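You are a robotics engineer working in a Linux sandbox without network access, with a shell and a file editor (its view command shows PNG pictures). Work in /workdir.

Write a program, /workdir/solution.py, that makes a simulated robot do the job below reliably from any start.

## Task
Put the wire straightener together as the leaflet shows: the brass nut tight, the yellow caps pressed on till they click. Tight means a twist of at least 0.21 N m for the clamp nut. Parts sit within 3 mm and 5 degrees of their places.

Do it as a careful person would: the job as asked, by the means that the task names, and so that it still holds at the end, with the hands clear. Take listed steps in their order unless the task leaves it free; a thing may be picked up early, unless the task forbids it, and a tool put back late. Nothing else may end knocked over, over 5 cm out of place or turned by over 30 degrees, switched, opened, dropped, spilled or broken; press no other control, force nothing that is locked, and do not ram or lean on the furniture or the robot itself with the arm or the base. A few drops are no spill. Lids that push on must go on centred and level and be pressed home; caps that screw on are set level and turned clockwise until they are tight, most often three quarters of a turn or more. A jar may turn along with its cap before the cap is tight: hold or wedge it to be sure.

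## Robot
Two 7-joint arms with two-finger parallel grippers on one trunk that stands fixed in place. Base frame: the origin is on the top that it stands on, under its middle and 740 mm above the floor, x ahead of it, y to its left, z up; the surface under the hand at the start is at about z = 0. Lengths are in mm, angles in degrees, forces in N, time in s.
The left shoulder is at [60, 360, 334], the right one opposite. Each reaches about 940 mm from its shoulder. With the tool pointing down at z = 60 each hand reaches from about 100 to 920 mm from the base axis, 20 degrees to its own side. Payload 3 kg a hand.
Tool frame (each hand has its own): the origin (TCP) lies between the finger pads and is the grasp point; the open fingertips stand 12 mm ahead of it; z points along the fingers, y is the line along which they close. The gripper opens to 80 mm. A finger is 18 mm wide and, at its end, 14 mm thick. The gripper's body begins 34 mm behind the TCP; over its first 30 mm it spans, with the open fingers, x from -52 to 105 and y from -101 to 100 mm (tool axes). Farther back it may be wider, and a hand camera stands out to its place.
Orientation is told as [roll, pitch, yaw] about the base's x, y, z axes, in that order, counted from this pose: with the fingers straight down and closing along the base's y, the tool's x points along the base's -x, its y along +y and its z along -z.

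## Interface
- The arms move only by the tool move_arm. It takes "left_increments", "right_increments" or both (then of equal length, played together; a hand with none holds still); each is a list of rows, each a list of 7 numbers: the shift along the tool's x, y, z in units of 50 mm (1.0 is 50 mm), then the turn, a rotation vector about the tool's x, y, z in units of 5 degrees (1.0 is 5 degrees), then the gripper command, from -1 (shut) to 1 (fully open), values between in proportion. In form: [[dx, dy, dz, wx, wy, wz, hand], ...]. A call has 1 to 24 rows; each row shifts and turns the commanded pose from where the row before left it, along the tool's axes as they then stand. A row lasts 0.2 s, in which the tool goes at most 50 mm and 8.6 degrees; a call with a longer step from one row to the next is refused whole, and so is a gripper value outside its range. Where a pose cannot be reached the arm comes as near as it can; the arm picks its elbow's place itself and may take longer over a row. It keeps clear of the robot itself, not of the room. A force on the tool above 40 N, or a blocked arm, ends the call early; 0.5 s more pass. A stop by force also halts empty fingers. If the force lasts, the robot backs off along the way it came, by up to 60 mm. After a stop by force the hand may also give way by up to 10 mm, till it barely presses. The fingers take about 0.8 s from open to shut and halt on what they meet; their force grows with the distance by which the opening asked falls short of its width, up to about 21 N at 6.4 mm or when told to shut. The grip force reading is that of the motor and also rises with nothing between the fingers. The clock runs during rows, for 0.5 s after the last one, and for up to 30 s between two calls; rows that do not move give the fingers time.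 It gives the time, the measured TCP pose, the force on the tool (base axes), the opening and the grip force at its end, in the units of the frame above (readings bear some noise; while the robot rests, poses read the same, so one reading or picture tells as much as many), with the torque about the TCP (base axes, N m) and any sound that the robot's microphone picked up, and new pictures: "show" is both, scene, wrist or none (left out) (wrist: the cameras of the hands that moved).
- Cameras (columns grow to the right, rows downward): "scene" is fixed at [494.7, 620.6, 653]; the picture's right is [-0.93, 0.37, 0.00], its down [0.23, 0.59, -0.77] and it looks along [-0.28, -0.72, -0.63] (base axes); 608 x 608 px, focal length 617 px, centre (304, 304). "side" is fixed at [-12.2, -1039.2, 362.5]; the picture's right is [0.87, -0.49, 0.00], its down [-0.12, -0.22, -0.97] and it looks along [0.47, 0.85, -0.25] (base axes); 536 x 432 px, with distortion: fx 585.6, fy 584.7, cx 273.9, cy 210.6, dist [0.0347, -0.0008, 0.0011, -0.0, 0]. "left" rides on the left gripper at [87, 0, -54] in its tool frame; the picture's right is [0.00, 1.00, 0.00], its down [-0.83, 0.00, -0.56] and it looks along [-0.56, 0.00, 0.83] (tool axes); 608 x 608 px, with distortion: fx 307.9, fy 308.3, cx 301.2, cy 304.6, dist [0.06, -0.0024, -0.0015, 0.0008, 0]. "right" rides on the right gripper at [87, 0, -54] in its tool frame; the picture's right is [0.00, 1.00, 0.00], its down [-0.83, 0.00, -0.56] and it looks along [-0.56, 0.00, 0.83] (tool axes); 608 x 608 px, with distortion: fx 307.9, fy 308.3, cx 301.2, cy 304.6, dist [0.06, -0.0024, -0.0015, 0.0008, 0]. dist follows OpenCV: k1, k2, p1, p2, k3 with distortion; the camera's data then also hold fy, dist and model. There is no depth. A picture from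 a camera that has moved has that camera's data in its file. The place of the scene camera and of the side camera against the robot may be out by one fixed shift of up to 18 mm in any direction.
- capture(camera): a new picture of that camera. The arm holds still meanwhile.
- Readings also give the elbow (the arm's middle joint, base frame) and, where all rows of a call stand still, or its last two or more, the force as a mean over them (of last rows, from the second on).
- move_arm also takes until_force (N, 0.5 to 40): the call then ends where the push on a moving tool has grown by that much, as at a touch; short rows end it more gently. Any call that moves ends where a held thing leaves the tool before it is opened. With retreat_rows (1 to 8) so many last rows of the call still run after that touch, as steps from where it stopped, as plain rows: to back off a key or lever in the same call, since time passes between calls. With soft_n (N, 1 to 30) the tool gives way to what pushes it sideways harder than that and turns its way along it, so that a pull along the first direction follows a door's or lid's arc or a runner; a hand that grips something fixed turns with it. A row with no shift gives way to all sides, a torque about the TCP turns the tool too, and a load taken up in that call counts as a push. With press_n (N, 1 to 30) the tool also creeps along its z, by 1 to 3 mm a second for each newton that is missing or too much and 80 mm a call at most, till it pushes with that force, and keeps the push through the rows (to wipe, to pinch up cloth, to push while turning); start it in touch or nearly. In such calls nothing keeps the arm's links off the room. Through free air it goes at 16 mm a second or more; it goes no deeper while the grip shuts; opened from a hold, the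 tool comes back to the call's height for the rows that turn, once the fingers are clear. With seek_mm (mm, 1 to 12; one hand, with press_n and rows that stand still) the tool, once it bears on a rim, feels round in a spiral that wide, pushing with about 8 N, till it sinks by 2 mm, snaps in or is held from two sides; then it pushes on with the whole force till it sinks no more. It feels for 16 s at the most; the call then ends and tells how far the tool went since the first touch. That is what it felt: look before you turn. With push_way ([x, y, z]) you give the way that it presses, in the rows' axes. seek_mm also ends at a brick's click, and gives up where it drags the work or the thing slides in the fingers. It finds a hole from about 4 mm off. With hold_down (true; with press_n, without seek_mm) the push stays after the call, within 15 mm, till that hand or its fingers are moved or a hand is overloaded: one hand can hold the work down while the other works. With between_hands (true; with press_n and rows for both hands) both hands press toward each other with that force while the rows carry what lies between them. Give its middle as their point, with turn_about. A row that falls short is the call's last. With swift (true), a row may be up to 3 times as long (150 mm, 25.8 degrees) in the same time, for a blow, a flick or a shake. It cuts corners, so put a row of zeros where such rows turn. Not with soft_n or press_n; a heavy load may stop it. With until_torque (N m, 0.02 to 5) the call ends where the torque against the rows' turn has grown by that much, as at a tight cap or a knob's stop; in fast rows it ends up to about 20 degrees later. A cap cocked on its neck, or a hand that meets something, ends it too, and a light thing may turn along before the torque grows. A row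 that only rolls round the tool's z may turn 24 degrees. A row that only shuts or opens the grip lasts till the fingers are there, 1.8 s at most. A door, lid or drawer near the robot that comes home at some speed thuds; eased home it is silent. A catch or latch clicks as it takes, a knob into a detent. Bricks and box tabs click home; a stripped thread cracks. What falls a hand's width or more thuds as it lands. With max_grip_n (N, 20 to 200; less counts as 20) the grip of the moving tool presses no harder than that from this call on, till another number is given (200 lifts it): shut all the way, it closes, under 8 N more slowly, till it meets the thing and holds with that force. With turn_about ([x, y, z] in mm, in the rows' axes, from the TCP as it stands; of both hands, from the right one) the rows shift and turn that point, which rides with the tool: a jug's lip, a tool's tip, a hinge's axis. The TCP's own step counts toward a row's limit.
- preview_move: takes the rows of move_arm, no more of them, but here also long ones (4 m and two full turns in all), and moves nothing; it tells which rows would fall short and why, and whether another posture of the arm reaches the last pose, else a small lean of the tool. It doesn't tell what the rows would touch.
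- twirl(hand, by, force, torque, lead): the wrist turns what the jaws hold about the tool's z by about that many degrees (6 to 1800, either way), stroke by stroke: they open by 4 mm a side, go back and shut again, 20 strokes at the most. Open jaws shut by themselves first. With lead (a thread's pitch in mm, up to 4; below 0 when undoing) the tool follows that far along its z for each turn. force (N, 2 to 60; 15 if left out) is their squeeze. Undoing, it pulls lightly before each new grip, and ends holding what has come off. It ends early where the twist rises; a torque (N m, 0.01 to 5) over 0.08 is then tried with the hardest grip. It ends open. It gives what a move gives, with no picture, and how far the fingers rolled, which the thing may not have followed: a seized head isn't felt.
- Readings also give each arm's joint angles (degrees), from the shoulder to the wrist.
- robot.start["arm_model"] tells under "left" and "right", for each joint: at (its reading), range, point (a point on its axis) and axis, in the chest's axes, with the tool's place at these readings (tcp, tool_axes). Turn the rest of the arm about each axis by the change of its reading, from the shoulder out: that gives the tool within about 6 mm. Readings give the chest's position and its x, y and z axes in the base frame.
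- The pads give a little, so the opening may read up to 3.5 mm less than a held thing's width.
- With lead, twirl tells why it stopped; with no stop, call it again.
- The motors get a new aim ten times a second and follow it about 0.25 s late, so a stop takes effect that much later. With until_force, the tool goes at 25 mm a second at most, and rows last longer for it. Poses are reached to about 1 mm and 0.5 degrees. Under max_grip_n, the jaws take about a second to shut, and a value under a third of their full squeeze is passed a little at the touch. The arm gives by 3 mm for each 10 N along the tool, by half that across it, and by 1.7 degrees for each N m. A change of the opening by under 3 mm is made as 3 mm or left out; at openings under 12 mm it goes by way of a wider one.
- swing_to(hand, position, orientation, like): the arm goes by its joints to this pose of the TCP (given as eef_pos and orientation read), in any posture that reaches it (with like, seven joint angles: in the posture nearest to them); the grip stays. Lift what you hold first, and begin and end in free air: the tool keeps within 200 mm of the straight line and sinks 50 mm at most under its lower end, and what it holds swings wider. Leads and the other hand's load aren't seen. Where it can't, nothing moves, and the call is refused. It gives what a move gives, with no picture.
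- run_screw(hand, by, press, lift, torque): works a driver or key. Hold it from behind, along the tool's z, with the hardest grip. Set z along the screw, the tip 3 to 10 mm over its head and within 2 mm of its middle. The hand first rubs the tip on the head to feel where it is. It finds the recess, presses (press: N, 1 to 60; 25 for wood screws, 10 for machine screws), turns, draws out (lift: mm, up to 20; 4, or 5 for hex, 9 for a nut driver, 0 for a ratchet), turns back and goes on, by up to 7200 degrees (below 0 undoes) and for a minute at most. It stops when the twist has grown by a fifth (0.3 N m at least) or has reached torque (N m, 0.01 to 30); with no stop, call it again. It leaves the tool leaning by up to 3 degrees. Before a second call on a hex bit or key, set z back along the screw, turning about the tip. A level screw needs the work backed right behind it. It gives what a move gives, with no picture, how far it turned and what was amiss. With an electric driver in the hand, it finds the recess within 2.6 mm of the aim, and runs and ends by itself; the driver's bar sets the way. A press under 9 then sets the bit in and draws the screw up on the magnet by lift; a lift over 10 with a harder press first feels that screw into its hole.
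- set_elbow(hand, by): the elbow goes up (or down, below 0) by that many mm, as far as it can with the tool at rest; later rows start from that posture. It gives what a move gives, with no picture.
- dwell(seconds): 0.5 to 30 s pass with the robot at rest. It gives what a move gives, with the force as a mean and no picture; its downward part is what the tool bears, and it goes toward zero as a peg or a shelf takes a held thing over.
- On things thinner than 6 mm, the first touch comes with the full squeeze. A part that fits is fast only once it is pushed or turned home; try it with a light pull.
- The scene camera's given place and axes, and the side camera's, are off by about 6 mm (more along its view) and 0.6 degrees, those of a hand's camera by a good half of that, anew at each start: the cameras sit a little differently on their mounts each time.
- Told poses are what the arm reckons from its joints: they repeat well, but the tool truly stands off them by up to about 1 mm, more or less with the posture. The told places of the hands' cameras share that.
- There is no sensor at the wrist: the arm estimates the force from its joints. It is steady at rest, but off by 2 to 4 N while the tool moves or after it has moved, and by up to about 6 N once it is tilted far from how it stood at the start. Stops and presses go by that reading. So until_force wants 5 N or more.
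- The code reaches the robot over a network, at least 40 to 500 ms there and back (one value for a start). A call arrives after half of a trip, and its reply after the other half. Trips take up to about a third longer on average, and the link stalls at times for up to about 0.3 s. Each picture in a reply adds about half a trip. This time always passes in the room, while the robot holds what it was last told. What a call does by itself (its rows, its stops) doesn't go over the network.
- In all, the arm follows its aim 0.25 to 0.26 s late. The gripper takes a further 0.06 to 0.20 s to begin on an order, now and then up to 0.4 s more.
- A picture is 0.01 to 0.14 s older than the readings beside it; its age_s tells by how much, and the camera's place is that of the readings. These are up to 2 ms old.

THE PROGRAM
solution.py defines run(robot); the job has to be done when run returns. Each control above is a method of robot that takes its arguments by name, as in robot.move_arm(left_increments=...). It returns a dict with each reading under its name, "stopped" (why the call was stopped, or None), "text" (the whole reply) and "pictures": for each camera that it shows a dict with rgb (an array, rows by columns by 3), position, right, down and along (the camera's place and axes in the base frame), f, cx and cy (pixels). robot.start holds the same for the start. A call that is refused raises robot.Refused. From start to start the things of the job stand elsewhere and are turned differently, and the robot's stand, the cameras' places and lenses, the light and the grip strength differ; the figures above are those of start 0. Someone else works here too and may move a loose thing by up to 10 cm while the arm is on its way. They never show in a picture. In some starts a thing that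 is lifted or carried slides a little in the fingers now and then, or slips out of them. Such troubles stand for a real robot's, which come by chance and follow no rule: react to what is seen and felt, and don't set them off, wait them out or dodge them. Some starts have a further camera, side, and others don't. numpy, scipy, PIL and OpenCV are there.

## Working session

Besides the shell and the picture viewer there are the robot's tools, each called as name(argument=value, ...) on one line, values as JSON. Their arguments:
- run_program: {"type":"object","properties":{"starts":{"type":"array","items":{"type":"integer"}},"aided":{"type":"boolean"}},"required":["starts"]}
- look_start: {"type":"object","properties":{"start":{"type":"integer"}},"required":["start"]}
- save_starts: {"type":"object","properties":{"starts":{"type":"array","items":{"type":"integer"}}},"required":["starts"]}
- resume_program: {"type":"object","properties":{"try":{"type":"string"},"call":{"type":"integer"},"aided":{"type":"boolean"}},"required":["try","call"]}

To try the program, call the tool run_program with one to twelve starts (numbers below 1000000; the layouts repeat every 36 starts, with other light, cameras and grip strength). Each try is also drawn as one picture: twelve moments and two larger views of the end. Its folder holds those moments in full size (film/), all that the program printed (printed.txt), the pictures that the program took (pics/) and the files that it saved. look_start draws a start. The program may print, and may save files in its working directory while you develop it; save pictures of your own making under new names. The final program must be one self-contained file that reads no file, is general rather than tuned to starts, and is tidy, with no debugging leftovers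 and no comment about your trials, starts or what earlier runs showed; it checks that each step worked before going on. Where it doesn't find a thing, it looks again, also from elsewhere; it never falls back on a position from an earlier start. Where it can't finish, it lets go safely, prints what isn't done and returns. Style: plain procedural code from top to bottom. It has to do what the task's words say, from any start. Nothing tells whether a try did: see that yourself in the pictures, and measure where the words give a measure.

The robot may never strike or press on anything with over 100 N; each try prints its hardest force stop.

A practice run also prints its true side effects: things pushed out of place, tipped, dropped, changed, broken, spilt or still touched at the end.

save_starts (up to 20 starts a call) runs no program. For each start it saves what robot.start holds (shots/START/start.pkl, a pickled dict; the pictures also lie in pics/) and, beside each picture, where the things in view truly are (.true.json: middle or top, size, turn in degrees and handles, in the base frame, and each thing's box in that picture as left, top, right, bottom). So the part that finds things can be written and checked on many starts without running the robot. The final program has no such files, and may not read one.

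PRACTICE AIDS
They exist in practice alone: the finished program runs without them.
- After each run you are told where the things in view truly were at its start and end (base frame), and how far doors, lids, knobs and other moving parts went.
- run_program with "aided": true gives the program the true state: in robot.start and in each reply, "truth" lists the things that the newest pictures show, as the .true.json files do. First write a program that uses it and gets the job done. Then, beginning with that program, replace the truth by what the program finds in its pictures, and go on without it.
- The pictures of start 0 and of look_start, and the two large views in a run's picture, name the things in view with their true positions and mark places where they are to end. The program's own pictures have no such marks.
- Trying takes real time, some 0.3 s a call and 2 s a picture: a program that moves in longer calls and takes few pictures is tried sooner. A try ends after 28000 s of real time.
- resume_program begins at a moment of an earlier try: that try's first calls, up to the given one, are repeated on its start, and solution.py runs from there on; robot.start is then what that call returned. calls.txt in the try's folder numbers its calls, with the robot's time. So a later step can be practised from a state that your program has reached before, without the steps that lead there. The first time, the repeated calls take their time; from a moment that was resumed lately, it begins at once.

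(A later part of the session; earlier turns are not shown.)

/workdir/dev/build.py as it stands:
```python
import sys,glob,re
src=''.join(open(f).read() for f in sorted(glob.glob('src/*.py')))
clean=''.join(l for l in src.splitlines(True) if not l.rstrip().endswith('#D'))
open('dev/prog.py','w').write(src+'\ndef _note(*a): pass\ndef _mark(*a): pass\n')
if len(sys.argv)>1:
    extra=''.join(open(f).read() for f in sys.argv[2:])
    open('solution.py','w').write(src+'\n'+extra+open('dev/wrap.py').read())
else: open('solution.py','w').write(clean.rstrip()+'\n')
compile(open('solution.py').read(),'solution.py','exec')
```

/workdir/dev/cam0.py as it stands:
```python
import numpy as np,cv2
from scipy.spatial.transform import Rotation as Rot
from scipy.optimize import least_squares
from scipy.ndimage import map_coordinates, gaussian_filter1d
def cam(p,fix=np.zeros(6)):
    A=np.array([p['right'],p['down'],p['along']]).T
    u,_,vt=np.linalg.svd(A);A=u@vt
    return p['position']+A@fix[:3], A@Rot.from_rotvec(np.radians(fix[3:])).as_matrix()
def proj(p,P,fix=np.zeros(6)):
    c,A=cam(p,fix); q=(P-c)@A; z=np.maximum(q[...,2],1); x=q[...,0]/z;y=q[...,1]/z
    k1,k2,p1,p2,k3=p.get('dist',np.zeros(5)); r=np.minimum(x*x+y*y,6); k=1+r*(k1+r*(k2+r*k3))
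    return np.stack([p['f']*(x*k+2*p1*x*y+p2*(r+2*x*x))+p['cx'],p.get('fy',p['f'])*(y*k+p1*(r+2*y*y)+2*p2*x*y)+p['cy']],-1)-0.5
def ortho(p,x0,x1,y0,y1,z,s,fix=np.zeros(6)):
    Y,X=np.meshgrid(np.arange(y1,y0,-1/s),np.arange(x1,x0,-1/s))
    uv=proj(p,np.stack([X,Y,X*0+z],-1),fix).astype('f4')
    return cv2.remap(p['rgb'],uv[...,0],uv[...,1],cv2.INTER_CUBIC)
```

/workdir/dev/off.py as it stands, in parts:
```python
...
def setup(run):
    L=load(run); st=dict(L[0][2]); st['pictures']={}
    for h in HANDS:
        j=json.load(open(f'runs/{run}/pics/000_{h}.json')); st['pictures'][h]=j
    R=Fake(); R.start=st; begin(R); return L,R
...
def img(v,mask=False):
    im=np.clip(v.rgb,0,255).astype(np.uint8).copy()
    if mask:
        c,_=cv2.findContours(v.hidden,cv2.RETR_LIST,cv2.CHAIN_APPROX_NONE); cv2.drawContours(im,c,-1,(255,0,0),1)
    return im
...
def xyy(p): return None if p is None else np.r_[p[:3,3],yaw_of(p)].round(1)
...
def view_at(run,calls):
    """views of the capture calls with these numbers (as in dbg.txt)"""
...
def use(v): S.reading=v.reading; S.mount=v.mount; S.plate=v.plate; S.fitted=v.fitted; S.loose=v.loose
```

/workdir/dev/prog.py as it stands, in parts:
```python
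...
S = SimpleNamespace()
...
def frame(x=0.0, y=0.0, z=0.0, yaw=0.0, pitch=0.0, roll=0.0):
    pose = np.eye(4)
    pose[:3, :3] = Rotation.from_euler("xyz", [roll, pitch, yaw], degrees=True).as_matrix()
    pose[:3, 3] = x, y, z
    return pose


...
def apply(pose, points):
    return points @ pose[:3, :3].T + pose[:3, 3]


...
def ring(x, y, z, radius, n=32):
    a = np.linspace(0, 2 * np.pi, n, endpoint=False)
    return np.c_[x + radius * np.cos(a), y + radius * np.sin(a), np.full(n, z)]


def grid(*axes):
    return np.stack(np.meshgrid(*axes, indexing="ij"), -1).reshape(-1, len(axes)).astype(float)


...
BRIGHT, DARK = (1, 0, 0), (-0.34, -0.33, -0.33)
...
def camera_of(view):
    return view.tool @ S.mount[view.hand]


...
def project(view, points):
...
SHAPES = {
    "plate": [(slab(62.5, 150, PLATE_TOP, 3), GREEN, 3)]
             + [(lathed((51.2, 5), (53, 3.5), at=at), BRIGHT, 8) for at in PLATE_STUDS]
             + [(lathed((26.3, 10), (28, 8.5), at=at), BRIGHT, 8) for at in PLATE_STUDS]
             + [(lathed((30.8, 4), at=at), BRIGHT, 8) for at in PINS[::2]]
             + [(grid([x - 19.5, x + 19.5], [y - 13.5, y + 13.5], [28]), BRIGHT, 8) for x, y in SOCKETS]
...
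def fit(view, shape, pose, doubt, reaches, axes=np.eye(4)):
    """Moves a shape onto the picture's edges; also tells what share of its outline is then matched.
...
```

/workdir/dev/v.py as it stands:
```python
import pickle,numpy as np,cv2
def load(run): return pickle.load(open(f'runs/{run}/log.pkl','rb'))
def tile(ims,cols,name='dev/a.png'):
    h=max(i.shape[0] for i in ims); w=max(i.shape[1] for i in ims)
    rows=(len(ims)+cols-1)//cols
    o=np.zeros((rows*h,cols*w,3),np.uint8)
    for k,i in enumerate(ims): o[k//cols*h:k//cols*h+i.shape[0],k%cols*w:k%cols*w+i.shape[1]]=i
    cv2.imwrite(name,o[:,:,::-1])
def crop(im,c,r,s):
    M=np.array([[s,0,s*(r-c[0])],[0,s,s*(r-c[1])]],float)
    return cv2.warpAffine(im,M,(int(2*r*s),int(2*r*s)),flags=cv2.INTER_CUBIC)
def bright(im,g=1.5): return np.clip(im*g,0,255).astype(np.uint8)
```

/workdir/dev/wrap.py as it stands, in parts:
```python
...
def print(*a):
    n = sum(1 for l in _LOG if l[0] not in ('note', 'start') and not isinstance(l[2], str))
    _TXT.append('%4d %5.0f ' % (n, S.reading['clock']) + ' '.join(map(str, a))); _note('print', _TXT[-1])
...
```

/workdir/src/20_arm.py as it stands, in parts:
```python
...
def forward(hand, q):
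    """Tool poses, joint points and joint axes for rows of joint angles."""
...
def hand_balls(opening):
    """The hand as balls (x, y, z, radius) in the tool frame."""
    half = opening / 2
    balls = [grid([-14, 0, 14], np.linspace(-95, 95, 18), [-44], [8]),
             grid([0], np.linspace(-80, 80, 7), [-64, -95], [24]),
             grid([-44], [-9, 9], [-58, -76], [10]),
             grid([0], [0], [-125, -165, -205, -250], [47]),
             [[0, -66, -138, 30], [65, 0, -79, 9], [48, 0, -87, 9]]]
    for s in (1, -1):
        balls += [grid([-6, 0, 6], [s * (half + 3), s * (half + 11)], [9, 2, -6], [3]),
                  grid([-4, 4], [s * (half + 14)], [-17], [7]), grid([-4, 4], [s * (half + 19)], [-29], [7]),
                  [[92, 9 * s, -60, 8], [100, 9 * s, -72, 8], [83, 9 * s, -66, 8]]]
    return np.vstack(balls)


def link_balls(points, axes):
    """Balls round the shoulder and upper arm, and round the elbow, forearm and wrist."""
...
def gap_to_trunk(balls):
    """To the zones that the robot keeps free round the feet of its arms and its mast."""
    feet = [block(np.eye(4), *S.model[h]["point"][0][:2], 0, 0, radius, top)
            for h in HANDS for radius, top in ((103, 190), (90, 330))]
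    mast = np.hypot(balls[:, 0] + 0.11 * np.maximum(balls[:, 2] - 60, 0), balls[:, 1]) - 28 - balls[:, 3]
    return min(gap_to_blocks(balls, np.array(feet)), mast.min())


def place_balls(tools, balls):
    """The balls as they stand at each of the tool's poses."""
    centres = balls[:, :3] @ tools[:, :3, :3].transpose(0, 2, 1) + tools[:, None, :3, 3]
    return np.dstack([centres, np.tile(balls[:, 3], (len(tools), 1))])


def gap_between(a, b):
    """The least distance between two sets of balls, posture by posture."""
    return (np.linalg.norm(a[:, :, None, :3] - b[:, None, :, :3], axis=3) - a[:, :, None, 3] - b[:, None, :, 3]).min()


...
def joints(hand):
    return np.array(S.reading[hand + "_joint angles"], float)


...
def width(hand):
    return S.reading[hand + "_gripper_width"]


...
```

```bash
cd /workdir && export OMP_NUM_THREADS=1; cat > dev/txt.py <<'E'
import sys; sys.path.insert(0,'dev')
from v import *
run=sys.argv[1]; want=list(map(int,sys.argv[2:])); n=0
for name,kw,r in load(run)[1:]:
    if name=='note' or isinstance(r,str): continue
    n+=1
    if n in want: print(n,name,{k:v for k,v in kw.items() if 'incr' not in k}); print(r['text'])
E
python3 dev/txt.py 025_start12 537; python3 dev/txt.py 025_start13 323; grep -n "guide\|!" runs/025_start14/dbg.txt | grep -v snap | cut -c1-150 | head -40; cat runs/025_start14/printed.txt | tail -5; ls runs/025_start14
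```

```text
537 move_arm {'until_force': 12}
clock: 1169.5
left_eef_pos: [100.5, -45.6, 34.6]
left_orientation: [0.0, 0.0, -0.1]
left_wrist_force: [-0.2, -1.3, -0.1]
left_torque: [0.04, 0.03, 0.01]
left_gripper_width: 45.8
left_grip_force: 0.0
left_joint angles: [66.2, 19.3, 12.9, 151.6, -24.0, 10.4, 101.9]
left_elbow: [116.1, 187.0, 605.8]
left hand out of reach, approached as far as the arm can: row 1 (row 1: the arm would meet the robot's body; short by 3.0 mm and 0.0 degrees)
right_eef_pos: [311.8, -315.4, 618.2]
right_orientation: [0.0, 0.0, 30.1]
right_wrist_force: [0.2, 0.1, -0.7]
right_torque: [-0.15, 0.0, -0.23]
right_gripper_width: 27.7
right_grip_force: 0.0
right_joint angles: [10.1, -44.9, 0.0, 114.9, 0.0, 110.0, -20.1]
right_elbow: [-102.1, -388.9, 615.7]
left joints allow a turn about the tool's z of: [0.0, -20.0]
chest position: [0.1, 0.1, 333.9]
chest axes: [[1.0, 0.0, 0.0], [0.0, 1.0, 0.0], [0.0, 0.0, 1.0]]
stops so far: 1, the hardest at 40 N
323 move_arm {'until_force': 12}
clock: 636.5
left_eef_pos: [311.1, 315.1, 617.6]
left_orientation: [0.2, -0.1, -29.8]
left_wrist_force: [-2.8, 0.7, 1.5]
left_torque: [-0.13, -0.24, -0.21]
left_gripper_width: 60.2
left_grip_force: 0.1
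left_joint angles: [10.1, -45.2, 0.1, 115.1, -0.1, 109.9, -19.7]
left_elbow: [-103.0, 389.1, 614.9]
right_eef_pos: [130.3, 242.8, 24.6]
right_orientation: [0.1, -21.9, 120.1]
right_wrist_force: [-0.4, 0.7, 0.5]
right_torque: [-0.13, 0.1, 0.01]
right_gripper_width: 64.3
right_grip_force: 0.1
right_joint angles: [59.9, 40.7, 22.7, 122.5, 13.0, 3.3, -57.6]
right_elbow: [165.0, -116.0, 524.0]
right hand out of reach, approached as far as the arm can: row 2 (row 2: the arm would meet the robot's body; short by 9.0 mm and 0.0 degrees)
right joints allow a turn about the tool's z of: [0.0, 0.0]
chest position: [-0.1, -0.2, 334.0]
chest axes: [[1.0, 0.0, 0.0], [0.0, 1.0, 0.0], [0.0, 0.0, 1.0]]
stops so far: 1, the hardest at 44 N
44: 158   682       ! the twist at the wrist rose to the torque asked for []
64: 195   740       ! stopped (left hand): the held thing left the tool; the commanded pose is now the measured one []
123: 338   960       ! stopped in row 4 (right hand): the held thing left the tool; the commanded pose is now the measured one []
174: 440  1117   plan guide right 26 [217. 145.] lean 0 w 28.0 None
175: 444  1123     relocate guide 1.0 [ 0.1  0.5 -0.3 -1.4]
176: 446  1126     relocate guide 0.91 [ 0.1  0.2 -0.5 -0.2]
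178: 449  1132       ! stopped in row 4 (right hand): the held thing left the tool; the commanded pose is now the measured one []
179: 449  1132   LOST guide [217. 145. 108.] 0.0
181: 481  1176   plan guide right 30 [184. 132.] lean 0 w 28.0 None
182: 485  1182     relocate guide 0.48 [-1.7  4.8 -0.1 -1.4]
183: 487  1185     relocate guide 0.28 [ 1.4  0.4 -0.  -0.1]
186: 494  1194   plan guide right 33 [175. 136.] lean 0 w 28.0 None
187: 496  1197     relocate guide 0.23 [-1.3 -1.7 -0.1 -2.8]
190: 500  1200   plan guide right 47 [298. 292.] lean 0 w 16.0 None
191: 506  1209     relocate guide 1.0 [ 1.   1.7 -0.1  1.8]
192: 508  1213     relocate guide 0.97 [-0.2  0.3 -0.4  0.7]
197: 519  1229       ! stopped in row 4 (right hand): the force on the tool changed by as much as was asked; the commanded pose now l []
201: 525  1253     seen guide 0.51 [-0.3  0.  -0.6]
202: 525  1253   plan guide right 23 [175. 136.] lean 0 w 16.0 None
203: 530  1261     relocate guide 0.29 [-5.3 -0.7  0.   0.2]
206: 538  1270   plan guide right 29 [174. 136.] lean 0 w 16.0 None
207: 543  1277     relocate guide 0.26 [-4.9  0.2  0.   0.2]
210: 545  1279   plan guide right 48 [178. 130.] lean 0 w 16.0 None
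211: 550  1286     relocate guide 0.32 [ 2.1 -1.8 -0.  -1.6]
214: 561  1300   plan guide right 44 [174. 136.] lean 0 w 16.0 None
215: 567  1309     relocate guide 0.27 [-5.3 -0.9  0.   1. ]
218: 569  1310   plan guide right 34 [178. 130.] lean 0 w 16.0 None
219: 574  1318     relocate guide 0.3 [ 2.  -2.6 -0.  -1.9]
222: 584  1331   plan guide right 73 [174. 136.] lean 0 w 16.0 None
223: 596  1349     relocate guide 0.26 [6.8 0.2 0.  0.5]
226: 598  1351   plan guide right 66 [173. 142.] lean 0 w 28.0 None
227: 606  1363     relocate guide 0.66 [-12.   -2.6   0.   -1. ]
228: 608  1366     relocate guide 0.27 [-0.6 -0.7 -0.1 -0.1]
231: 610  1368   plan guide right 93 [178. 130.] lean 0 w 16.0 None
232: 616  1377     relocate guide 0.29 [ 1.6 -1.4 -0.  -0.5]
235: 631  1398 Not done: the guide could not be fitted; 1 parts are not in place.
 631  1398 Not done: the guide could not be fitted; 1 parts are not in place. real 1294 s, cpu 87 s
calls.txt
dbg.txt
film
film.png
log.pkl
pics
printed.txt
solution.py
```

```bash
cd /workdir && grep -A2 "LOST" runs/02[1-5]_start*/dbg.txt | grep -E "LOST|plan" | cut -c1-140; python3 dev/txt.py 025_start14 449 | tail -8; cat dev/lay.py | head -20
```

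```text
runs/024_start11/dbg.txt: 186   536   LOST roller [468. 524.  83.] 0.0
runs/024_start11/dbg.txt- 190   540   plan roller left 78 [473. 533.] lean 0 w 40.0 None
runs/024_start11/dbg.txt: 442   971   LOST cap [337.  22.  98.] 0.0
runs/024_start11/dbg.txt- 446   975   plan cap right 33 [342.  40.] lean 0 w 22.0 None
runs/024_start2/dbg.txt: 203   456   LOST roller [301. 244.  86.] 0.0
runs/024_start2/dbg.txt- 207   459   plan roller right 17 [213. 161.] lean 0 w 40.0 None
runs/025_start13/dbg.txt: 190   429   LOST roller [126. 114.  90.] 0.0
runs/025_start13/dbg.txt- 194   432   plan roller right 54 [125. 114.] lean 0 w 40.0 None
runs/025_start13/dbg.txt: 286   579   LOST roller [380. -80.  85.] 0.0
runs/025_start13/dbg.txt- 290   582   plan roller right 67 [380. -85.] lean 0 w 40.0 None
runs/025_start14/dbg.txt: 195   740   LOST roller [378. 120.  92.] 0.0
runs/025_start14/dbg.txt- 199   743   plan roller left 27 [447.  75.] lean 0 w 40.0 None
runs/025_start14/dbg.txt: 338   960   LOST cap [ 488. -382.   82.] 0.0
runs/025_start14/dbg.txt- 342   964   plan cap right 23 [ 480. -378.] lean 0 w 22.0 None
runs/025_start14/dbg.txt: 449  1132   LOST guide [217. 145. 108.] 0.0
runs/025_start14/dbg.txt- 481  1176   plan guide right 30 [184. 132.] lean 0 w 28.0 None
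runs/025_start18/dbg.txt: 240   476   LOST roller [235. 248.  92.] 21.4
runs/025_start18/dbg.txt- 244   479   plan roller right 62 [302. 249.] lean 0 w 40.0 None
runs/025_start22/dbg.txt: 308   661   LOST cap [ 284. -230.   98.] 0.0
right_gripper_width: 0.0
right_grip_force: 18.3
right_joint angles: [68.3, 18.4, 4.3, 131.9, -2.3, 29.5, -66.9]
right_elbow: [120.0, -192.0, 608.0]
right joints allow a turn about the tool's z of: [220.0, -180.0]
chest position: [-0.0, 0.1, 333.9]
chest axes: [[1.0, 0.0, 0.0], [0.0, 1.0, 0.0], [0.0, 0.0, 1.0]]
stopped in row 4 (right hand): the held thing left the tool; the commanded pose is now the measured one
import sys; sys.path.insert(0,'dev')
from cam0 import *
import json,pickle
out={}
for i in range(36):
    s=pickle.load(open(f'shots/{i}/start.pkl','rb')); t=json.load(open(f'shots/{i}/pics/000_scene.true.json'))['things']
    p=s['pictures']['scene']; o=ortho(p,100,500,-450,550,14,.5).astype('f4'); o/=np.median(o.reshape(-1,3),0); o=cv2.GaussianBlur(o,(0,0),1)
    m=(np.log(o[...,1]/o[...,0])>.15).astype('u1'); m=cv2.morphologyEx(m,cv2.MORPH_CLOSE,np.ones((5,5)))
    cs=cv2.findContours(m,cv2.RETR_EXTERNAL,cv2.CHAIN_APPROX_NONE)[0]; c=max(cs,key=cv2.contourArea); (u,v),(w,h),a=cv2.minAreaRect(c)
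    x,y=500-2*v,550-2*u; a=-((a+45)%90-45)
    out[i]=dict(plate=(x,y,a),things=t)
    hard=[]
    for k in t:
        if k['name']=='leaflet': continue
        c=np.array(k['centre'][:2]); rl=np.linalg.norm(c-[60,360]); rr=np.linalg.norm(c-[60,-360])
        if min(rl,rr)<300: hard.append(f"{k['name'].split()[-1][:3]}({c[0]:.0f},{c[1]:.0f}) {min(rl,rr):.0f}/{max(rl,rr):.0f}")
    print(i,f'plate {x:.0f},{y:.0f} {a:.0f} {2*max(w,h):.0f}x{2*min(w,h):.0f}','; '.join(hard))
pickle.dump(out,open('dev/lay.pkl','wb'))
```

```bash
cd /workdir && export OMP_NUM_THREADS=1; cat > /tmp/a.py <<'E'
import sys; sys.path.insert(0,'dev')
from off import *
vs=view_at('025_start14',[444,446,485,487,496,608])
ims=[]
for v,c in zip(vs,[(217,145,17),(217,145,17),(175,136,8),(175,136,8),(175,136,8),(175,136,8)]):
    use(v); u=project(v,np.array([c],float))[0]; ims.append(bright(crop(img(v),u,90,2),1.6))
tile(ims,3)
E
python3 /tmp/a.py
```

```text
(no output)
```

View /workdir/dev/a.png

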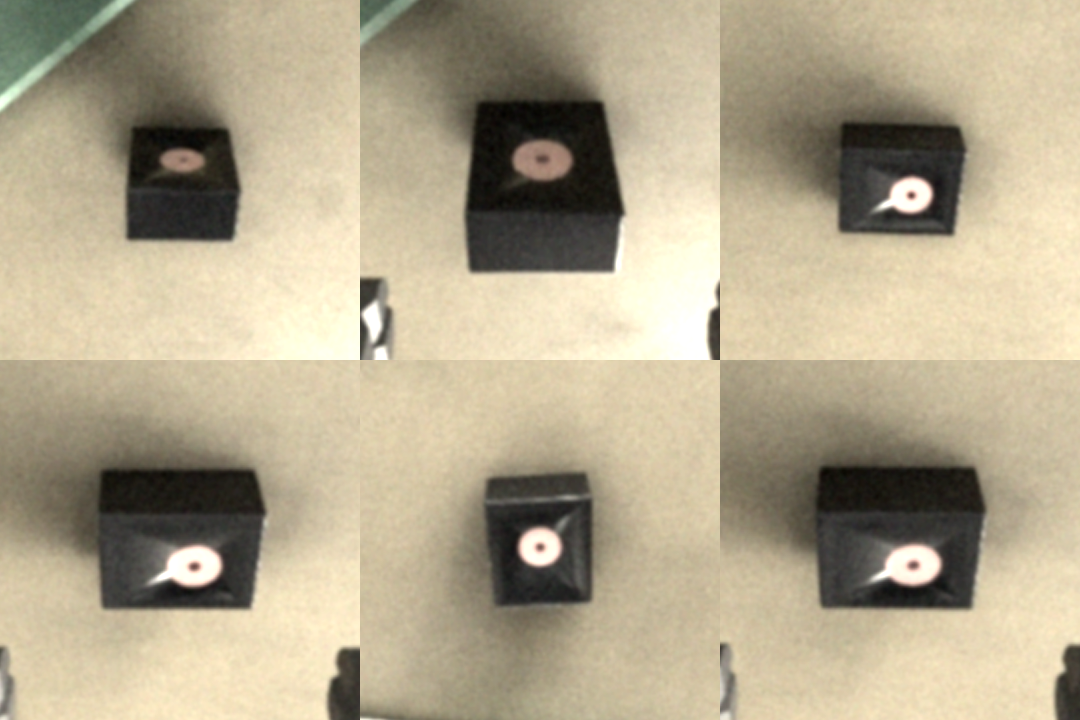

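```bash
cd /workdir && export OMP_NUM_THREADS=1; cat > /tmp/a.py <<'E'
import sys; sys.path.insert(0,'dev')
from off import *
import re
rows=[]
for run in sorted(glob.glob('runs/02[1-5]_start*')):
    run=run[5:]
    try: L,R=setup(run)
    except Exception as e: continue
    n=0
    for name,kw,r in L[1:]:
        if name=='note' or isinstance(r,str): continue
        n+=1
        if 'out of reach' in r.get('text',''):
            l=[x for x in r['text'].splitlines() if 'out of reach' in x][0]; h=l.split()[0]; S.reading=r
            q=joints(h); T,P,A=forward(h,q); up,lo=link_balls(P,A); hb=hand_balls(width(h)); B=place_balls(T,hb)[0]
            allb=np.vstack([B,lo[0]]); g=[gap_to_trunk(b[None]) for b in allb]; i=np.argmin(g)
            print(run,n,h,np.round(r[h+'_eef_pos']),np.round(r[h+'_orientation']),q.round(),'gap',round(g[i],1),hb[i] if i<len(hb) else ('link',i-len(hb)),allb[i].round(),'self',round(gap_between(place_balls(T,hb[hb[:,3]>7.5]),up)-17),round(gap_between(lo[:,5:],up)-10),l[l.index('('):][:90])
E
python3 /tmp/a.py | cut -c1-330 | head -40
```

```text
021_start2 106 right [ 439. -130.  123.] [ -1. -12.  39.] [  74.   30.  -56.  128. -126.  -33.  119.] gap 172.1 ('link', np.int64(1)) [ 163. -145.  563.   62.] self 223 177 (row 2: joint 6, 7 at its end (1 is at the shoulder); short by 7.0 mm and 0.0 degrees)
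021_start6 211 left [494. 545. 173.] [  4. -13.  11.] [ -40.   20.   22.  117.  164.  -33. -176.] gap 408.6 ('link', np.int64(0)) [234. 402. 612.  62.] self 237 212 (row 3: joint 5, 6 at its end (1 is at the shoulder); short by 8.0 mm and 0.0 degrees)
024_start11 281 right [184. 298.  23.] [  0. -22. 120.] [ 65.  46.  15. 107.  24.  14. -68.] gap 5.1 [-44.   9. -58.  10.] [167. 311.  94.  10.] self 369 242 (row 2: the arm would meet the robot's body; short by 7.0 mm and 0.0 degrees)
024_start11 512 left [196. 180.  96.] [-4.  9. 95.] [-58.   8. 127. 169. 131.  -9.  32.] gap 113.7 ('link', np.int64(7)) [ 71. 168. 298.  52.] self -5 30 (row 12: the arm would meet the robot's body; short by 8.0 mm and 2.0 degrees)
024_start11 514 left [195. 181.  96.] [-4.  9. 96.] [-59.   7. 129. 169. 132.  -9.  32.] gap 112.2 ('link', np.int64(7)) [ 70. 167. 298.  52.] self -5 34 (row 2: the arm would meet the robot's body; short by 4.0 mm and 2.0 degrees)
024_start2 387 right [ 223. -182.   85.] [ -8.  10. 180.] [ 125.    2.  -88.  164. -149.   -4.    5.] gap 192.4 [-14. -95. -44.   8.] [200. -94. 138.   8.] self -3 39 (row 12: the arm would meet the robot's body; short by 7.0 mm and 2.0 degrees)
024_start2 397 right [ 238. -246.   91.] [   5.    4. -131.] [-43.   4.  96. 167. 136. -13.  47.] gap 207.1 ('link', np.int64(8)) [ 213. -159.  297.   52.] self -5 63 (row 17: the arm would meet the robot's body; short by 4.0 mm and 2.0 degrees)
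024_start2 415 right [ 160. -137.   80.] [  -8.   10. -137.] [ 148.   -9. -109.  168. -129.   -0.  -56.] gap 91.6 [-14. -95. -44.   8.] [ 83. -89. 135.   8.] self -2 11 (row 9: the arm would meet the robot's body; short by 3.0 mm and 1.0 degrees)
024_start2 416 right [ 160. -138.   80.] [  -8.   10. -136.] [ 147.   -9. -107.  168. -130.   -0.  -55.] gap 92.1 [-14. -95. -44.   8.] [ 82. -91. 134.   8.] self -4 10 (row 1: the arm would meet the robot's body; short by 4.0 mm and 1.0 degrees)
024_start2 431 right [ 190. -240.  106.] [  3.  -2. -95.] [-74.   5. 130. 167. 157. -18.  -6.] gap 8.8 [-14. -95. -44.   8.] [  92. -245.  146.    8.] self -4 84 (row 7: the arm would meet the robot's body; short by 5.0 mm and 2.0 degrees)
024_start3 78 left [283. 152.  62.] [ -2. -10.  58.] [ -12.    7.   47.  166.  -62.   17. -207.] gap 193.8 [100.   9. -72.   8.] [214.  64. 115.   8.] self 123 97 (row 14: the arm would meet the robot's body; short by 5.0 mm and 1.0 degrees)
024_start4 468 right [ 138. -156.   88.] [  -3.    9. -125.] [-49.   3. 136. 168. 138.  -7.  73.] gap 74.5 ('link', np.int64(8)) [  78. -114.  300.   52.] self -5 82 (row 13: the arm would meet the robot's body; short by 10.0 mm and 2.0 degrees)
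024_start4 541 right [ 130. -164.  104.] [   0.    4. -105.] [-31.   6. 111. 164. 156. -16.  27.] gap 89.5 ('link', np.int64(8)) [115. -91. 316.  52.] self -2 87 (row 3: the arm would meet the robot's body; short by 4.0 mm and 1.0 degrees)
024_start6 78 left [284. 150.  63.] [ -2. -10.  57.] [ -19.    8.   53.  165.  -65.   18. -206.] gap 193.3 [100.   9. -72.   8.] [214.  64. 117.   8.] self 117 94 (row 12: the arm would meet the robot's body; short by 4.0 mm and 1.0 degrees)
024_start6 85 left [285. 200.  55.] [  4. -16.  70.] [ -16.    6.   48.  167.  -49.   25. -209.] gap 227.3 [100.   9. -72.   8.] [242.  93.  97.   8.] self 135 88 (row 4: the arm would meet the robot's body; short by 5.0 mm and 0.0 degrees)
024_start6 295 left [258. 435.  85.] [ -5.   4. 152.] [-93.   4.  88. 166. 143. -10.   3.] gap 25.3 [  0.  80. -95.  24.] [212. 361. 173.  24.] self -5 21 (row 18: the arm would meet the robot's body; short by 3.0 mm and 1.0 degrees)
024_start6 321 left [249. 425. 102.] [   1.    3. -158.] [  84.    4. -113.  164. -160.  -16.  -26.] gap 310.6 ('link', np.int64(0)) [160. 332. 648.  62.] self -5 86 (row 4: the arm would meet the robot's body; short by 4.0 mm and 2.0 degrees)
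024_start6 336 left [218. 433. 106.] [  -2.    1. -135.] [-144.    6.  130.  167.  160.  -18.   51.] gap 16.2 [-44.  -9. -76.  10.] [181. 406. 182.  10.] self -5 79 (row 8: the arm would meet the robot's body; short by 4.0 mm and 0.0 degrees)
024_start6 349 left [238. 404. 110.] [   3.   -2. -124.] [  99.    6. -127.  166. -156.  -20.    6.] gap 15.2 [-14. -95. -44.   8.] [151. 448. 150.   8.] self -1 87 (row 6: the arm would meet the robot's body; short by 5.0 mm and 1.0 degrees)
024_start6 369 left [414. 434. 132.] [ 21.  -6. -69.] [ 61.  25. -90. 162. -82. -33.  -6.] gap 279.9 ('link', np.int64(0)) [221. 241. 597.  62.] self 80 94 (row 18: the arm would meet the robot's body; short by 4.0 mm and 1.0 degrees)
024_start6 370 left [414. 434. 132.] [ 21.  -6. -69.] [ 61.  25. -90. 162. -82. -32.  -6.] gap 279.9 ('link', np.int64(0)) [221. 241. 597.  62.] self 80 94 (row 1: the arm would meet the robot's body; short by 5.0 mm and 2.0 degrees)
024_start6 374 left [229. 420. 108.] [   2.    0. -159.] [  98.    6. -128.  166. -161.  -19.  -27.] gap 22.0 [-44.  -9. -76.  10.] [183. 415. 184.  10.] self -2 88 (row 5: the arm would meet the robot's body; short by 6.0 mm and 1.0 degrees)
024_start6 388 left [214. 456.  89.] [  -2.    1. -163.] [-82.   1.  60. 165. 165. -13.  10.] gap 21.8 [-44.   9. -76.  10.] [175. 431. 164.  10.] self 0 53 (row 12: the arm would meet the robot's body; short by 4.0 mm and 2.0 degrees)
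024_start7 249 left [243. 247.  88.] [  0.   7. 163.] [ 108.    4.  -84.  164. -157.  -10.  -16.] gap 219.6 ('link', np.int64(0)) [108. 257. 645.  62.] self -5 82 (row 5: the arm would meet the robot's body; short by 5.0 mm and 2.0 degrees)
024_start7 265 left [226. 312. 101.] [ -2.  -1. 128.] [-107.    4.  133.  166.  163.  -17.  -10.] gap 14.4 [  0.  80. -64.  24.] [162. 262. 162.  24.] self -4 86 (row 11: the arm would meet the robot's body; short by 3.0 mm and 1.0 degrees)
024_start7 331 left [212. 268. 108.] [  1.  -0. 171.] [ 152.    6. -130.  166. -163.  -19.   -2.] gap 20.1 [-44.  -9. -76.  10.] [170. 285. 184.  10.] self -1 88 (row 7: the arm would meet the robot's body; short by 6.0 mm and 1.0 degrees)
025_start12 78 left [286. 150.  64.] [ -3. -10.  58.] [ -17.    7.   52.  166.  -63.   17. -206.] gap 194.7 [100.   9. -72.   8.] [216.  62. 118.   8.] self 120 94 (row 12: the arm would meet the robot's body; short by 4.0 mm and 1.0 degrees)
025_start12 298 right [ 89. 218.  36.] [  0. -14. 135.] [ 73.  34.  13. 125.  15.  14. -66.] gap 3.0 [-44.  -9. -58.  10.] [ 76. 245. 103.  10.] self 351 219 (row 1: the arm would meet the robot's body; short by 7.0 mm and 0.0 degrees)
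025_start12 307 right [ 88. 218.  34.] [  0. -14. 135.] [ 74.  34.  13. 125.  16.  13. -66.] gap 3.1 [-44.  -9. -58.  10.] [ 75. 245. 101.  10.] self 351 219 (row 1: the arm would meet the robot's body; short by 4.0 mm and 0.0 degrees)
025_start12 316 right [ 89. 218.  34.] [  0. -14. 135.] [ 72.  34.  14. 125.  14.  13. -65.] gap 3.1 [-44.  -9. -58.  10.] [ 75. 245. 101.  10.] self 350 218 (row 1: the arm would meet the robot's body; short by 5.0 mm and 0.0 degrees)
025_start12 325 right [ 89. 218.  36.] [  0. -14. 135.] [ 73.  34.  13. 125.  15.  14. -65.] gap 3.1 [-44.  -9. -58.  10.] [ 74. 245. 103.  10.] self 351 219 (row 1: the arm would meet the robot's body; short by 7.0 mm and 0.0 degrees)
025_start12 334 right [ 89. 219.  35.] [  0. -14. 135.] [ 73.  34.  13. 125.  16.  13. -66.] gap 2.3 [-44.  -9. -58.  10.] [ 76. 246. 102.  10.] self 351 219 (row 1: the arm would meet the robot's body; short by 5.0 mm and 0.0 degrees)
025_start12 345 right [ 84. 218.  28.] [ -0. -14. 105.] [ 57.  39.  24. 124. -48.  11.  16.] gap 2.2 [-44.  -9. -58.  10.] [ 85. 248.  95.  10.] self 336 188 (row 2: the arm would meet the robot's body; short by 13.0 mm and 0.0 degrees)
025_start12 519 left [101. -45.  38.] [0. 0. 0.] [ 66.  18.  13. 152. -22.  11. 101.] gap 0.2 [100.   9. -72.   8.] [  1. -36. 110.   8.] self 268 169 (row 1: the arm would meet the robot's body; short by 8.0 mm and 0.0 degrees)
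025_start12 528 left [100. -45.  43.] [ 0.  0. -0.] [ 65.  18.  14. 152. -22.  12. 100.] gap 0.4 [100.   9. -72.   8.] [  0. -36. 115.   8.] self 266 168 (row 1: the arm would meet the robot's body; short by 12.0 mm and 0.0 degrees)
025_start12 537 left [100. -46.  35.] [ 0.  0. -0.] [ 66.  19.  13. 152. -24.  10. 102.] gap 1.3 [100.   9. -72.   8.] [  1. -37. 107.   8.] self 269 171 (row 1: the arm would meet the robot's body; short by 3.0 mm and 0.0 degrees)
025_start12 546 left [100. -46.  38.] [0. 0. 0.] [ 63.  19.  15. 152. -26.  11. 103.] gap 1.0 [100.   9. -72.   8.] [  1. -37. 110.   8.] self 265 172 (row 1: the arm would meet the robot's body; short by 8.0 mm and 0.0 degrees)
025_start12 555 left [101. -45.  42.] [ 0.  0. -0.] [ 62.  18.  16. 152. -25.  12. 103.] gap 0.8 [100.   9. -72.   8.] [  1. -36. 114.   8.] self 263 171 (row 1: the arm would meet the robot's body; short by 11.0 mm and 0.0 degrees)
025_start12 565 left [101. -45.  42.] [-0.  0. -0.] [ 72.  17.   9. 153. -15.  10.  95.] gap 0.2 [100.   9. -72.   8.] [  1. -36. 114.   8.] self 272 162 (row 1: the arm would meet the robot's body; short by 10.0 mm and 0.0 degrees)
025_start12 574 left [101. -45.  41.] [-0.  0. -0.] [ 71.  18.   9. 153. -16.  10.  96.] gap 0.8 [100.   9. -72.   8.] [  2. -36. 113.   8.] self 272 163 (row 1: the arm would meet the robot's body; short by 10.0 mm and 0.0 degrees)
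```

```bash
cd /workdir && export OMP_NUM_THREADS=1; python3 - <<'E'
import re
s=open('src/20_arm.py').read()
s=s.replace("""             grid([-44], [-9, 9], [-58, -76], [10]),
""","""             grid([-44], [-9, 9], [-58, -76], [10]), grid([-52], [-16, 16], [-50, -83], [3]),
""")
s=s.replace("""[[92, 9 * s, -60, 8], [100, 9 * s, -72, 8], [83, 9 * s, -66, 8]]]""","""[[92, 11 * s, -60, 8], [100, 11 * s, -72, 8], [83, 11 * s, -66, 8]]]""")
open('src/20_arm.py','w').write(s)
E
python3 dev/build.py dbg; cat > /tmp/a.py <<'E'
import sys; sys.path.insert(0,'dev')
from off import *
for run in sorted(glob.glob('runs/02[45]_start*')):
    run=run[5:]
    L,R=setup(run); n=0
    for name,kw,r in L[1:]:
        if name=='note' or isinstance(r,str): continue
        n+=1
        if name!='move_arm' or 'until_force' not in kw: continue
        h='left' if 'left_increments' in kw else 'right'; S.reading=r
        q=joints(h); T,P,A=forward(h,q); up,lo=link_balls(P,A); hb=hand_balls(width(h)); B=place_balls(T,hb)[0]
        allb=np.vstack([B,lo[0]])
        if gap_to_trunk(allb)>6: continue
        g=[gap_to_trunk(b[None]) for b in allb]; i=np.argmin(g)
        l=([x for x in r['text'].splitlines() if 'out of reach' in x]+['ok'])[0]
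        if run=='025_start12' and n in (307,316,325,528,546,555,565,574,583) or (l=='ok' and r[h+'_eef_pos'][2]>35): continue
        print(run,n,h,np.round(r[h+'_eef_pos']),np.round(r[h+'_orientation']),'gap',round(g[i],1),hb[i] if i<len(hb) else ('link',i-len(hb)),allb[i].round(),l[-32:])
E
python3 /tmp/a.py | cut -c1-200; cat dev/cover.py
```

```text
024_start0 269 right [102. 220.  15.] [  0. -14. 105.] gap 2.2 [-52.  16. -50.   3.] [ 76. 253.  76.   3.] ok
024_start1 285 right [303. 392.  15.] [  0.  -0. 120.] gap 1.0 ('link', np.int64(7)) [203. 331. 221.  52.] ok
024_start11 281 right [184. 298.  23.] [  0. -22. 120.] gap -0.5 [-52.  16. -50.   3.] [156. 316.  90.   3.] short by 7.0 mm and 0.0 degrees)
024_start2 445 left [ 159. -248.   16.] [  -0.  -14. -135.] gap 5.5 [-52.  16. -50.   3.] [ 144. -287.   77.    3.] ok
024_start3 264 right [306. 392.  14.] [ -0.   0. 105.] gap 2.5 ('link', np.int64(7)) [205. 331. 221.  52.] ok
024_start3 395 left [ 131. -229.   17.] [  0. -14. -90.] gap 1.7 [-52. -16. -50.   3.] [ 115. -267.   78.    3.] ok
024_start4 243 right [174. 246.  13.] [  0.   0. 105.] gap 2.4 [-52.  16. -83.   3.] [144. 292.  96.   3.] ok
024_start9 272 right [212. 366.  15.] [ -0. -14. 150.] gap 5.7 [-52.  16. -50.   3.] [171. 371.  76.   3.] ok
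025_start12 248 right [165. 256.  16.] [ -0. -14. 105.] gap 1.3 [-52.  16. -50.   3.] [141. 289.  77.   3.] ok
025_start12 298 right [ 89. 218.  36.] [  0. -14. 135.] gap -2.0 [-52. -16. -50.   3.] [ 74. 257.  97.   3.] short by 7.0 mm and 0.0 degrees)
025_start12 334 right [ 89. 219.  35.] [  0. -14. 135.] gap -2.7 [-52. -16. -50.   3.] [ 74. 258.  97.   3.] short by 5.0 mm and 0.0 degrees)
025_start12 345 right [ 84. 218.  28.] [ -0. -14. 105.] gap -0.6 [-52. -16. -50.   3.] [ 89. 259.  89.   3.] hort by 13.0 mm and 0.0 degrees)
025_start12 355 right [ 76. 226.  19.] [ -0. -22.  90.] gap -1.3 [-52.  16. -50.   3.] [ 61. 255.  85.   3.] ok
025_start12 519 left [101. -45.  38.] [0. 0. 0.] gap -1.8 [100.  11. -72.   8.] [  1. -34. 110.   8.] short by 8.0 mm and 0.0 degrees)
025_start12 537 left [100. -46.  35.] [ 0.  0. -0.] gap -0.7 [100.  11. -72.   8.] [  1. -35. 107.   8.] short by 3.0 mm and 0.0 degrees)
025_start13 263 left [200. 374.  19.] [ -0. -14. 150.] gap -3.0 [-52.  16. -50.   3.] [158. 379.  80.   3.] ok
025_start13 323 right [130. 243.  25.] [  0. -22. 120.] gap 1.5 [-52.  16. -50.   3.] [101. 260.  90.   3.] short by 9.0 mm and 0.0 degrees)
025_start15 417 right [174. 268.  39.] [  0. -14. 121.] gap -0.1 [-52.  16. -50.   3.] [141. 292. 100.   3.] hort by 10.0 mm and 0.0 degrees)
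025_start15 427 right [174. 268.  45.] [  0. -14. 122.] gap -0.1 [-52.  16. -50.   3.] [141. 292. 107.   3.] hort by 14.0 mm and 0.0 degrees)
025_start16 429 left [ 201. -335.   17.] [   0.  -14. -165.] gap -1.5 [-52. -16. -50.   3.] [ 160. -329.   78.    3.] ok
025_start17 114 left [ 114. -238.   37.] [  0. -29. -90.] gap 2.4 [-52. -16. -50.   3.] [  98. -259.  105.    3.] short by 7.0 mm and 0.0 degrees)
import sys; sys.path.insert(0,'dev')
from plan_all import *
layout(1); kind=sys.argv[1]; side=float(sys.argv[2]); S.plate=frame(322,0)
for r in (125,140,155,170,200,240):
    out=[]
    for b in (-60,-30,0,30,60,90):
        x,y=60+r*np.cos(np.radians(b)),side*(360-r*np.sin(np.radians(b)))
        part=SimpleNamespace(kind=kind,pose=frame(x,y,0,20)); S.loose=[part]; txt='--'
        for lean in (0,14,22,29,35):
            T=[(w.cost,h,w) for h in HANDS for g in grips_of(kind,lean,True) for w in [way_to_take(h,part,g)] if w]
            if T:
                c,h,w=min(T,key=lambda t:t[0]); txt='%s%d%s^%d'%(h[0],c,'f'*bool(abs(w.q[4])>80),lean)
                S.reading['left_joint angles']=S.reading['right_joint angles']=list(PARKED); txt+=fake(h,w.q,w.opening)
                S.reading['left_joint angles']=S.reading['right_joint angles']=list(PARKED)
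                if c<120: break
        out.append('%-14s'%txt)
    print(r,' '.join(out),flush=True)
```

```bash
cd /workdir && export OMP_NUM_THREADS=1; cp -r src /tmp/src_025
cat > /tmp/a.py <<'E'
import sys; sys.path.insert(0,'dev')
from off import *
vs=view_at('025_start14',[444,446,485,487,496,608,506,508])
G=SHAPES['guide']
res=[]
for k,v in enumerate(vs):
    use(v)
    best=(0,None,None)
    for yaw in range(0,360,20):
        if k in (0,1,6,7):
            lie=np.eye(4); c=(217,145) if k<2 else (298,292)
        else: lie=frame(-17,0,8)@frame(pitch=90); c=(175,136)
        sh=[(apply(lie,G[0][0]),)+G[0][1:]]
        p,s=fit(v,sh,frame(*c,0,yaw),[3,3,0,0,0,10],[12,7,4,2])
        if s>best[0]: best=(s,p,lie)
    s,p,lie=best; P=p@lie
    eye=apply(np.linalg.inv(P),camera_of(v)[:3,3])
    if eye[0]<0: P=P@frame(yaw=180); eye=apply(np.linalg.inv(P),camera_of(v)[:3,3])
    b=(0,)
    for z in (14,20):
      for r in (5,5.5,6,6.5):
        q,s2=fit(v,[(ring(0,0,0,r),BRIGHT,8)],P@frame(6,0,z,pitch=90),[1,1,3,0,0,0],[5,3,2])
        if s2>b[0]-0.02: b=(s2,r,apply(np.linalg.inv(P),q[:3,3])); print('   ',b) if s2>0.9 else 0
    print(k,round(s,2),xyy(p),(eye/np.linalg.norm(eye)).round(2),np.linalg.norm(eye).round())
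E
python3 /tmp/a.py
```

```text
    (np.float64(1.0), 6, array([ 4.62, -0.44, 14.12]))
    (np.float64(1.0), 5.5, array([ 7.92, -0.11, 20.07]))
    (np.float64(1.0), 6, array([ 7.69, -0.06, 19.75]))
0 1.0 [217.1 145.    0.  140.6] [0.47 0.04 0.88] 180.0
    (np.float64(1.0), 6, array([ 3.18, -0.31, 14.54]))
    (np.float64(1.0), 5.5, array([ 8.29,  0.07, 20.48]))
1 0.75 [217.2 144.8   0.  138.9] [0.61 0.04 0.79] 138.0
    (np.float64(0.9565217391304348), 5.5, array([ 8.09,  0.04, 14.02]))
    (np.float64(1.0), 6, array([ 7.18, -0.64, 14.09]))
2 0.96 [175.5 135.9   0.   12.6] [0.84 0.51 0.17] 179.0
    (np.float64(0.9655172413793104), 5.5, array([ 8.4 ,  0.36, 14.06]))
3 0.92 [175.5 136.    0.   12.1] [0.73 0.66 0.19] 140.0
    (np.float64(1.0), 5.5, array([ 7.9 , -0.13, 20.14]))
    (np.float64(1.0), 6, array([ 6.62, -0.12, 19.35]))
4 0.89 [ 175.7  136.1    0.  -167.3] [0.83 0.   0.56] 183.0
    (np.float64(0.9655172413793104), 5.5, array([ 8.47,  0.35, 14.12]))
5 0.93 [175.7 135.5   0.   12.4] [0.73 0.66 0.17] 138.0
6 1.0 [296.3 292.4   0.  107.5] [ 0.02 -0.46  0.89] 180.0
7 0.83 [296.  292.1   0.  108. ] [ 0.03 -0.62  0.79] 138.0
```

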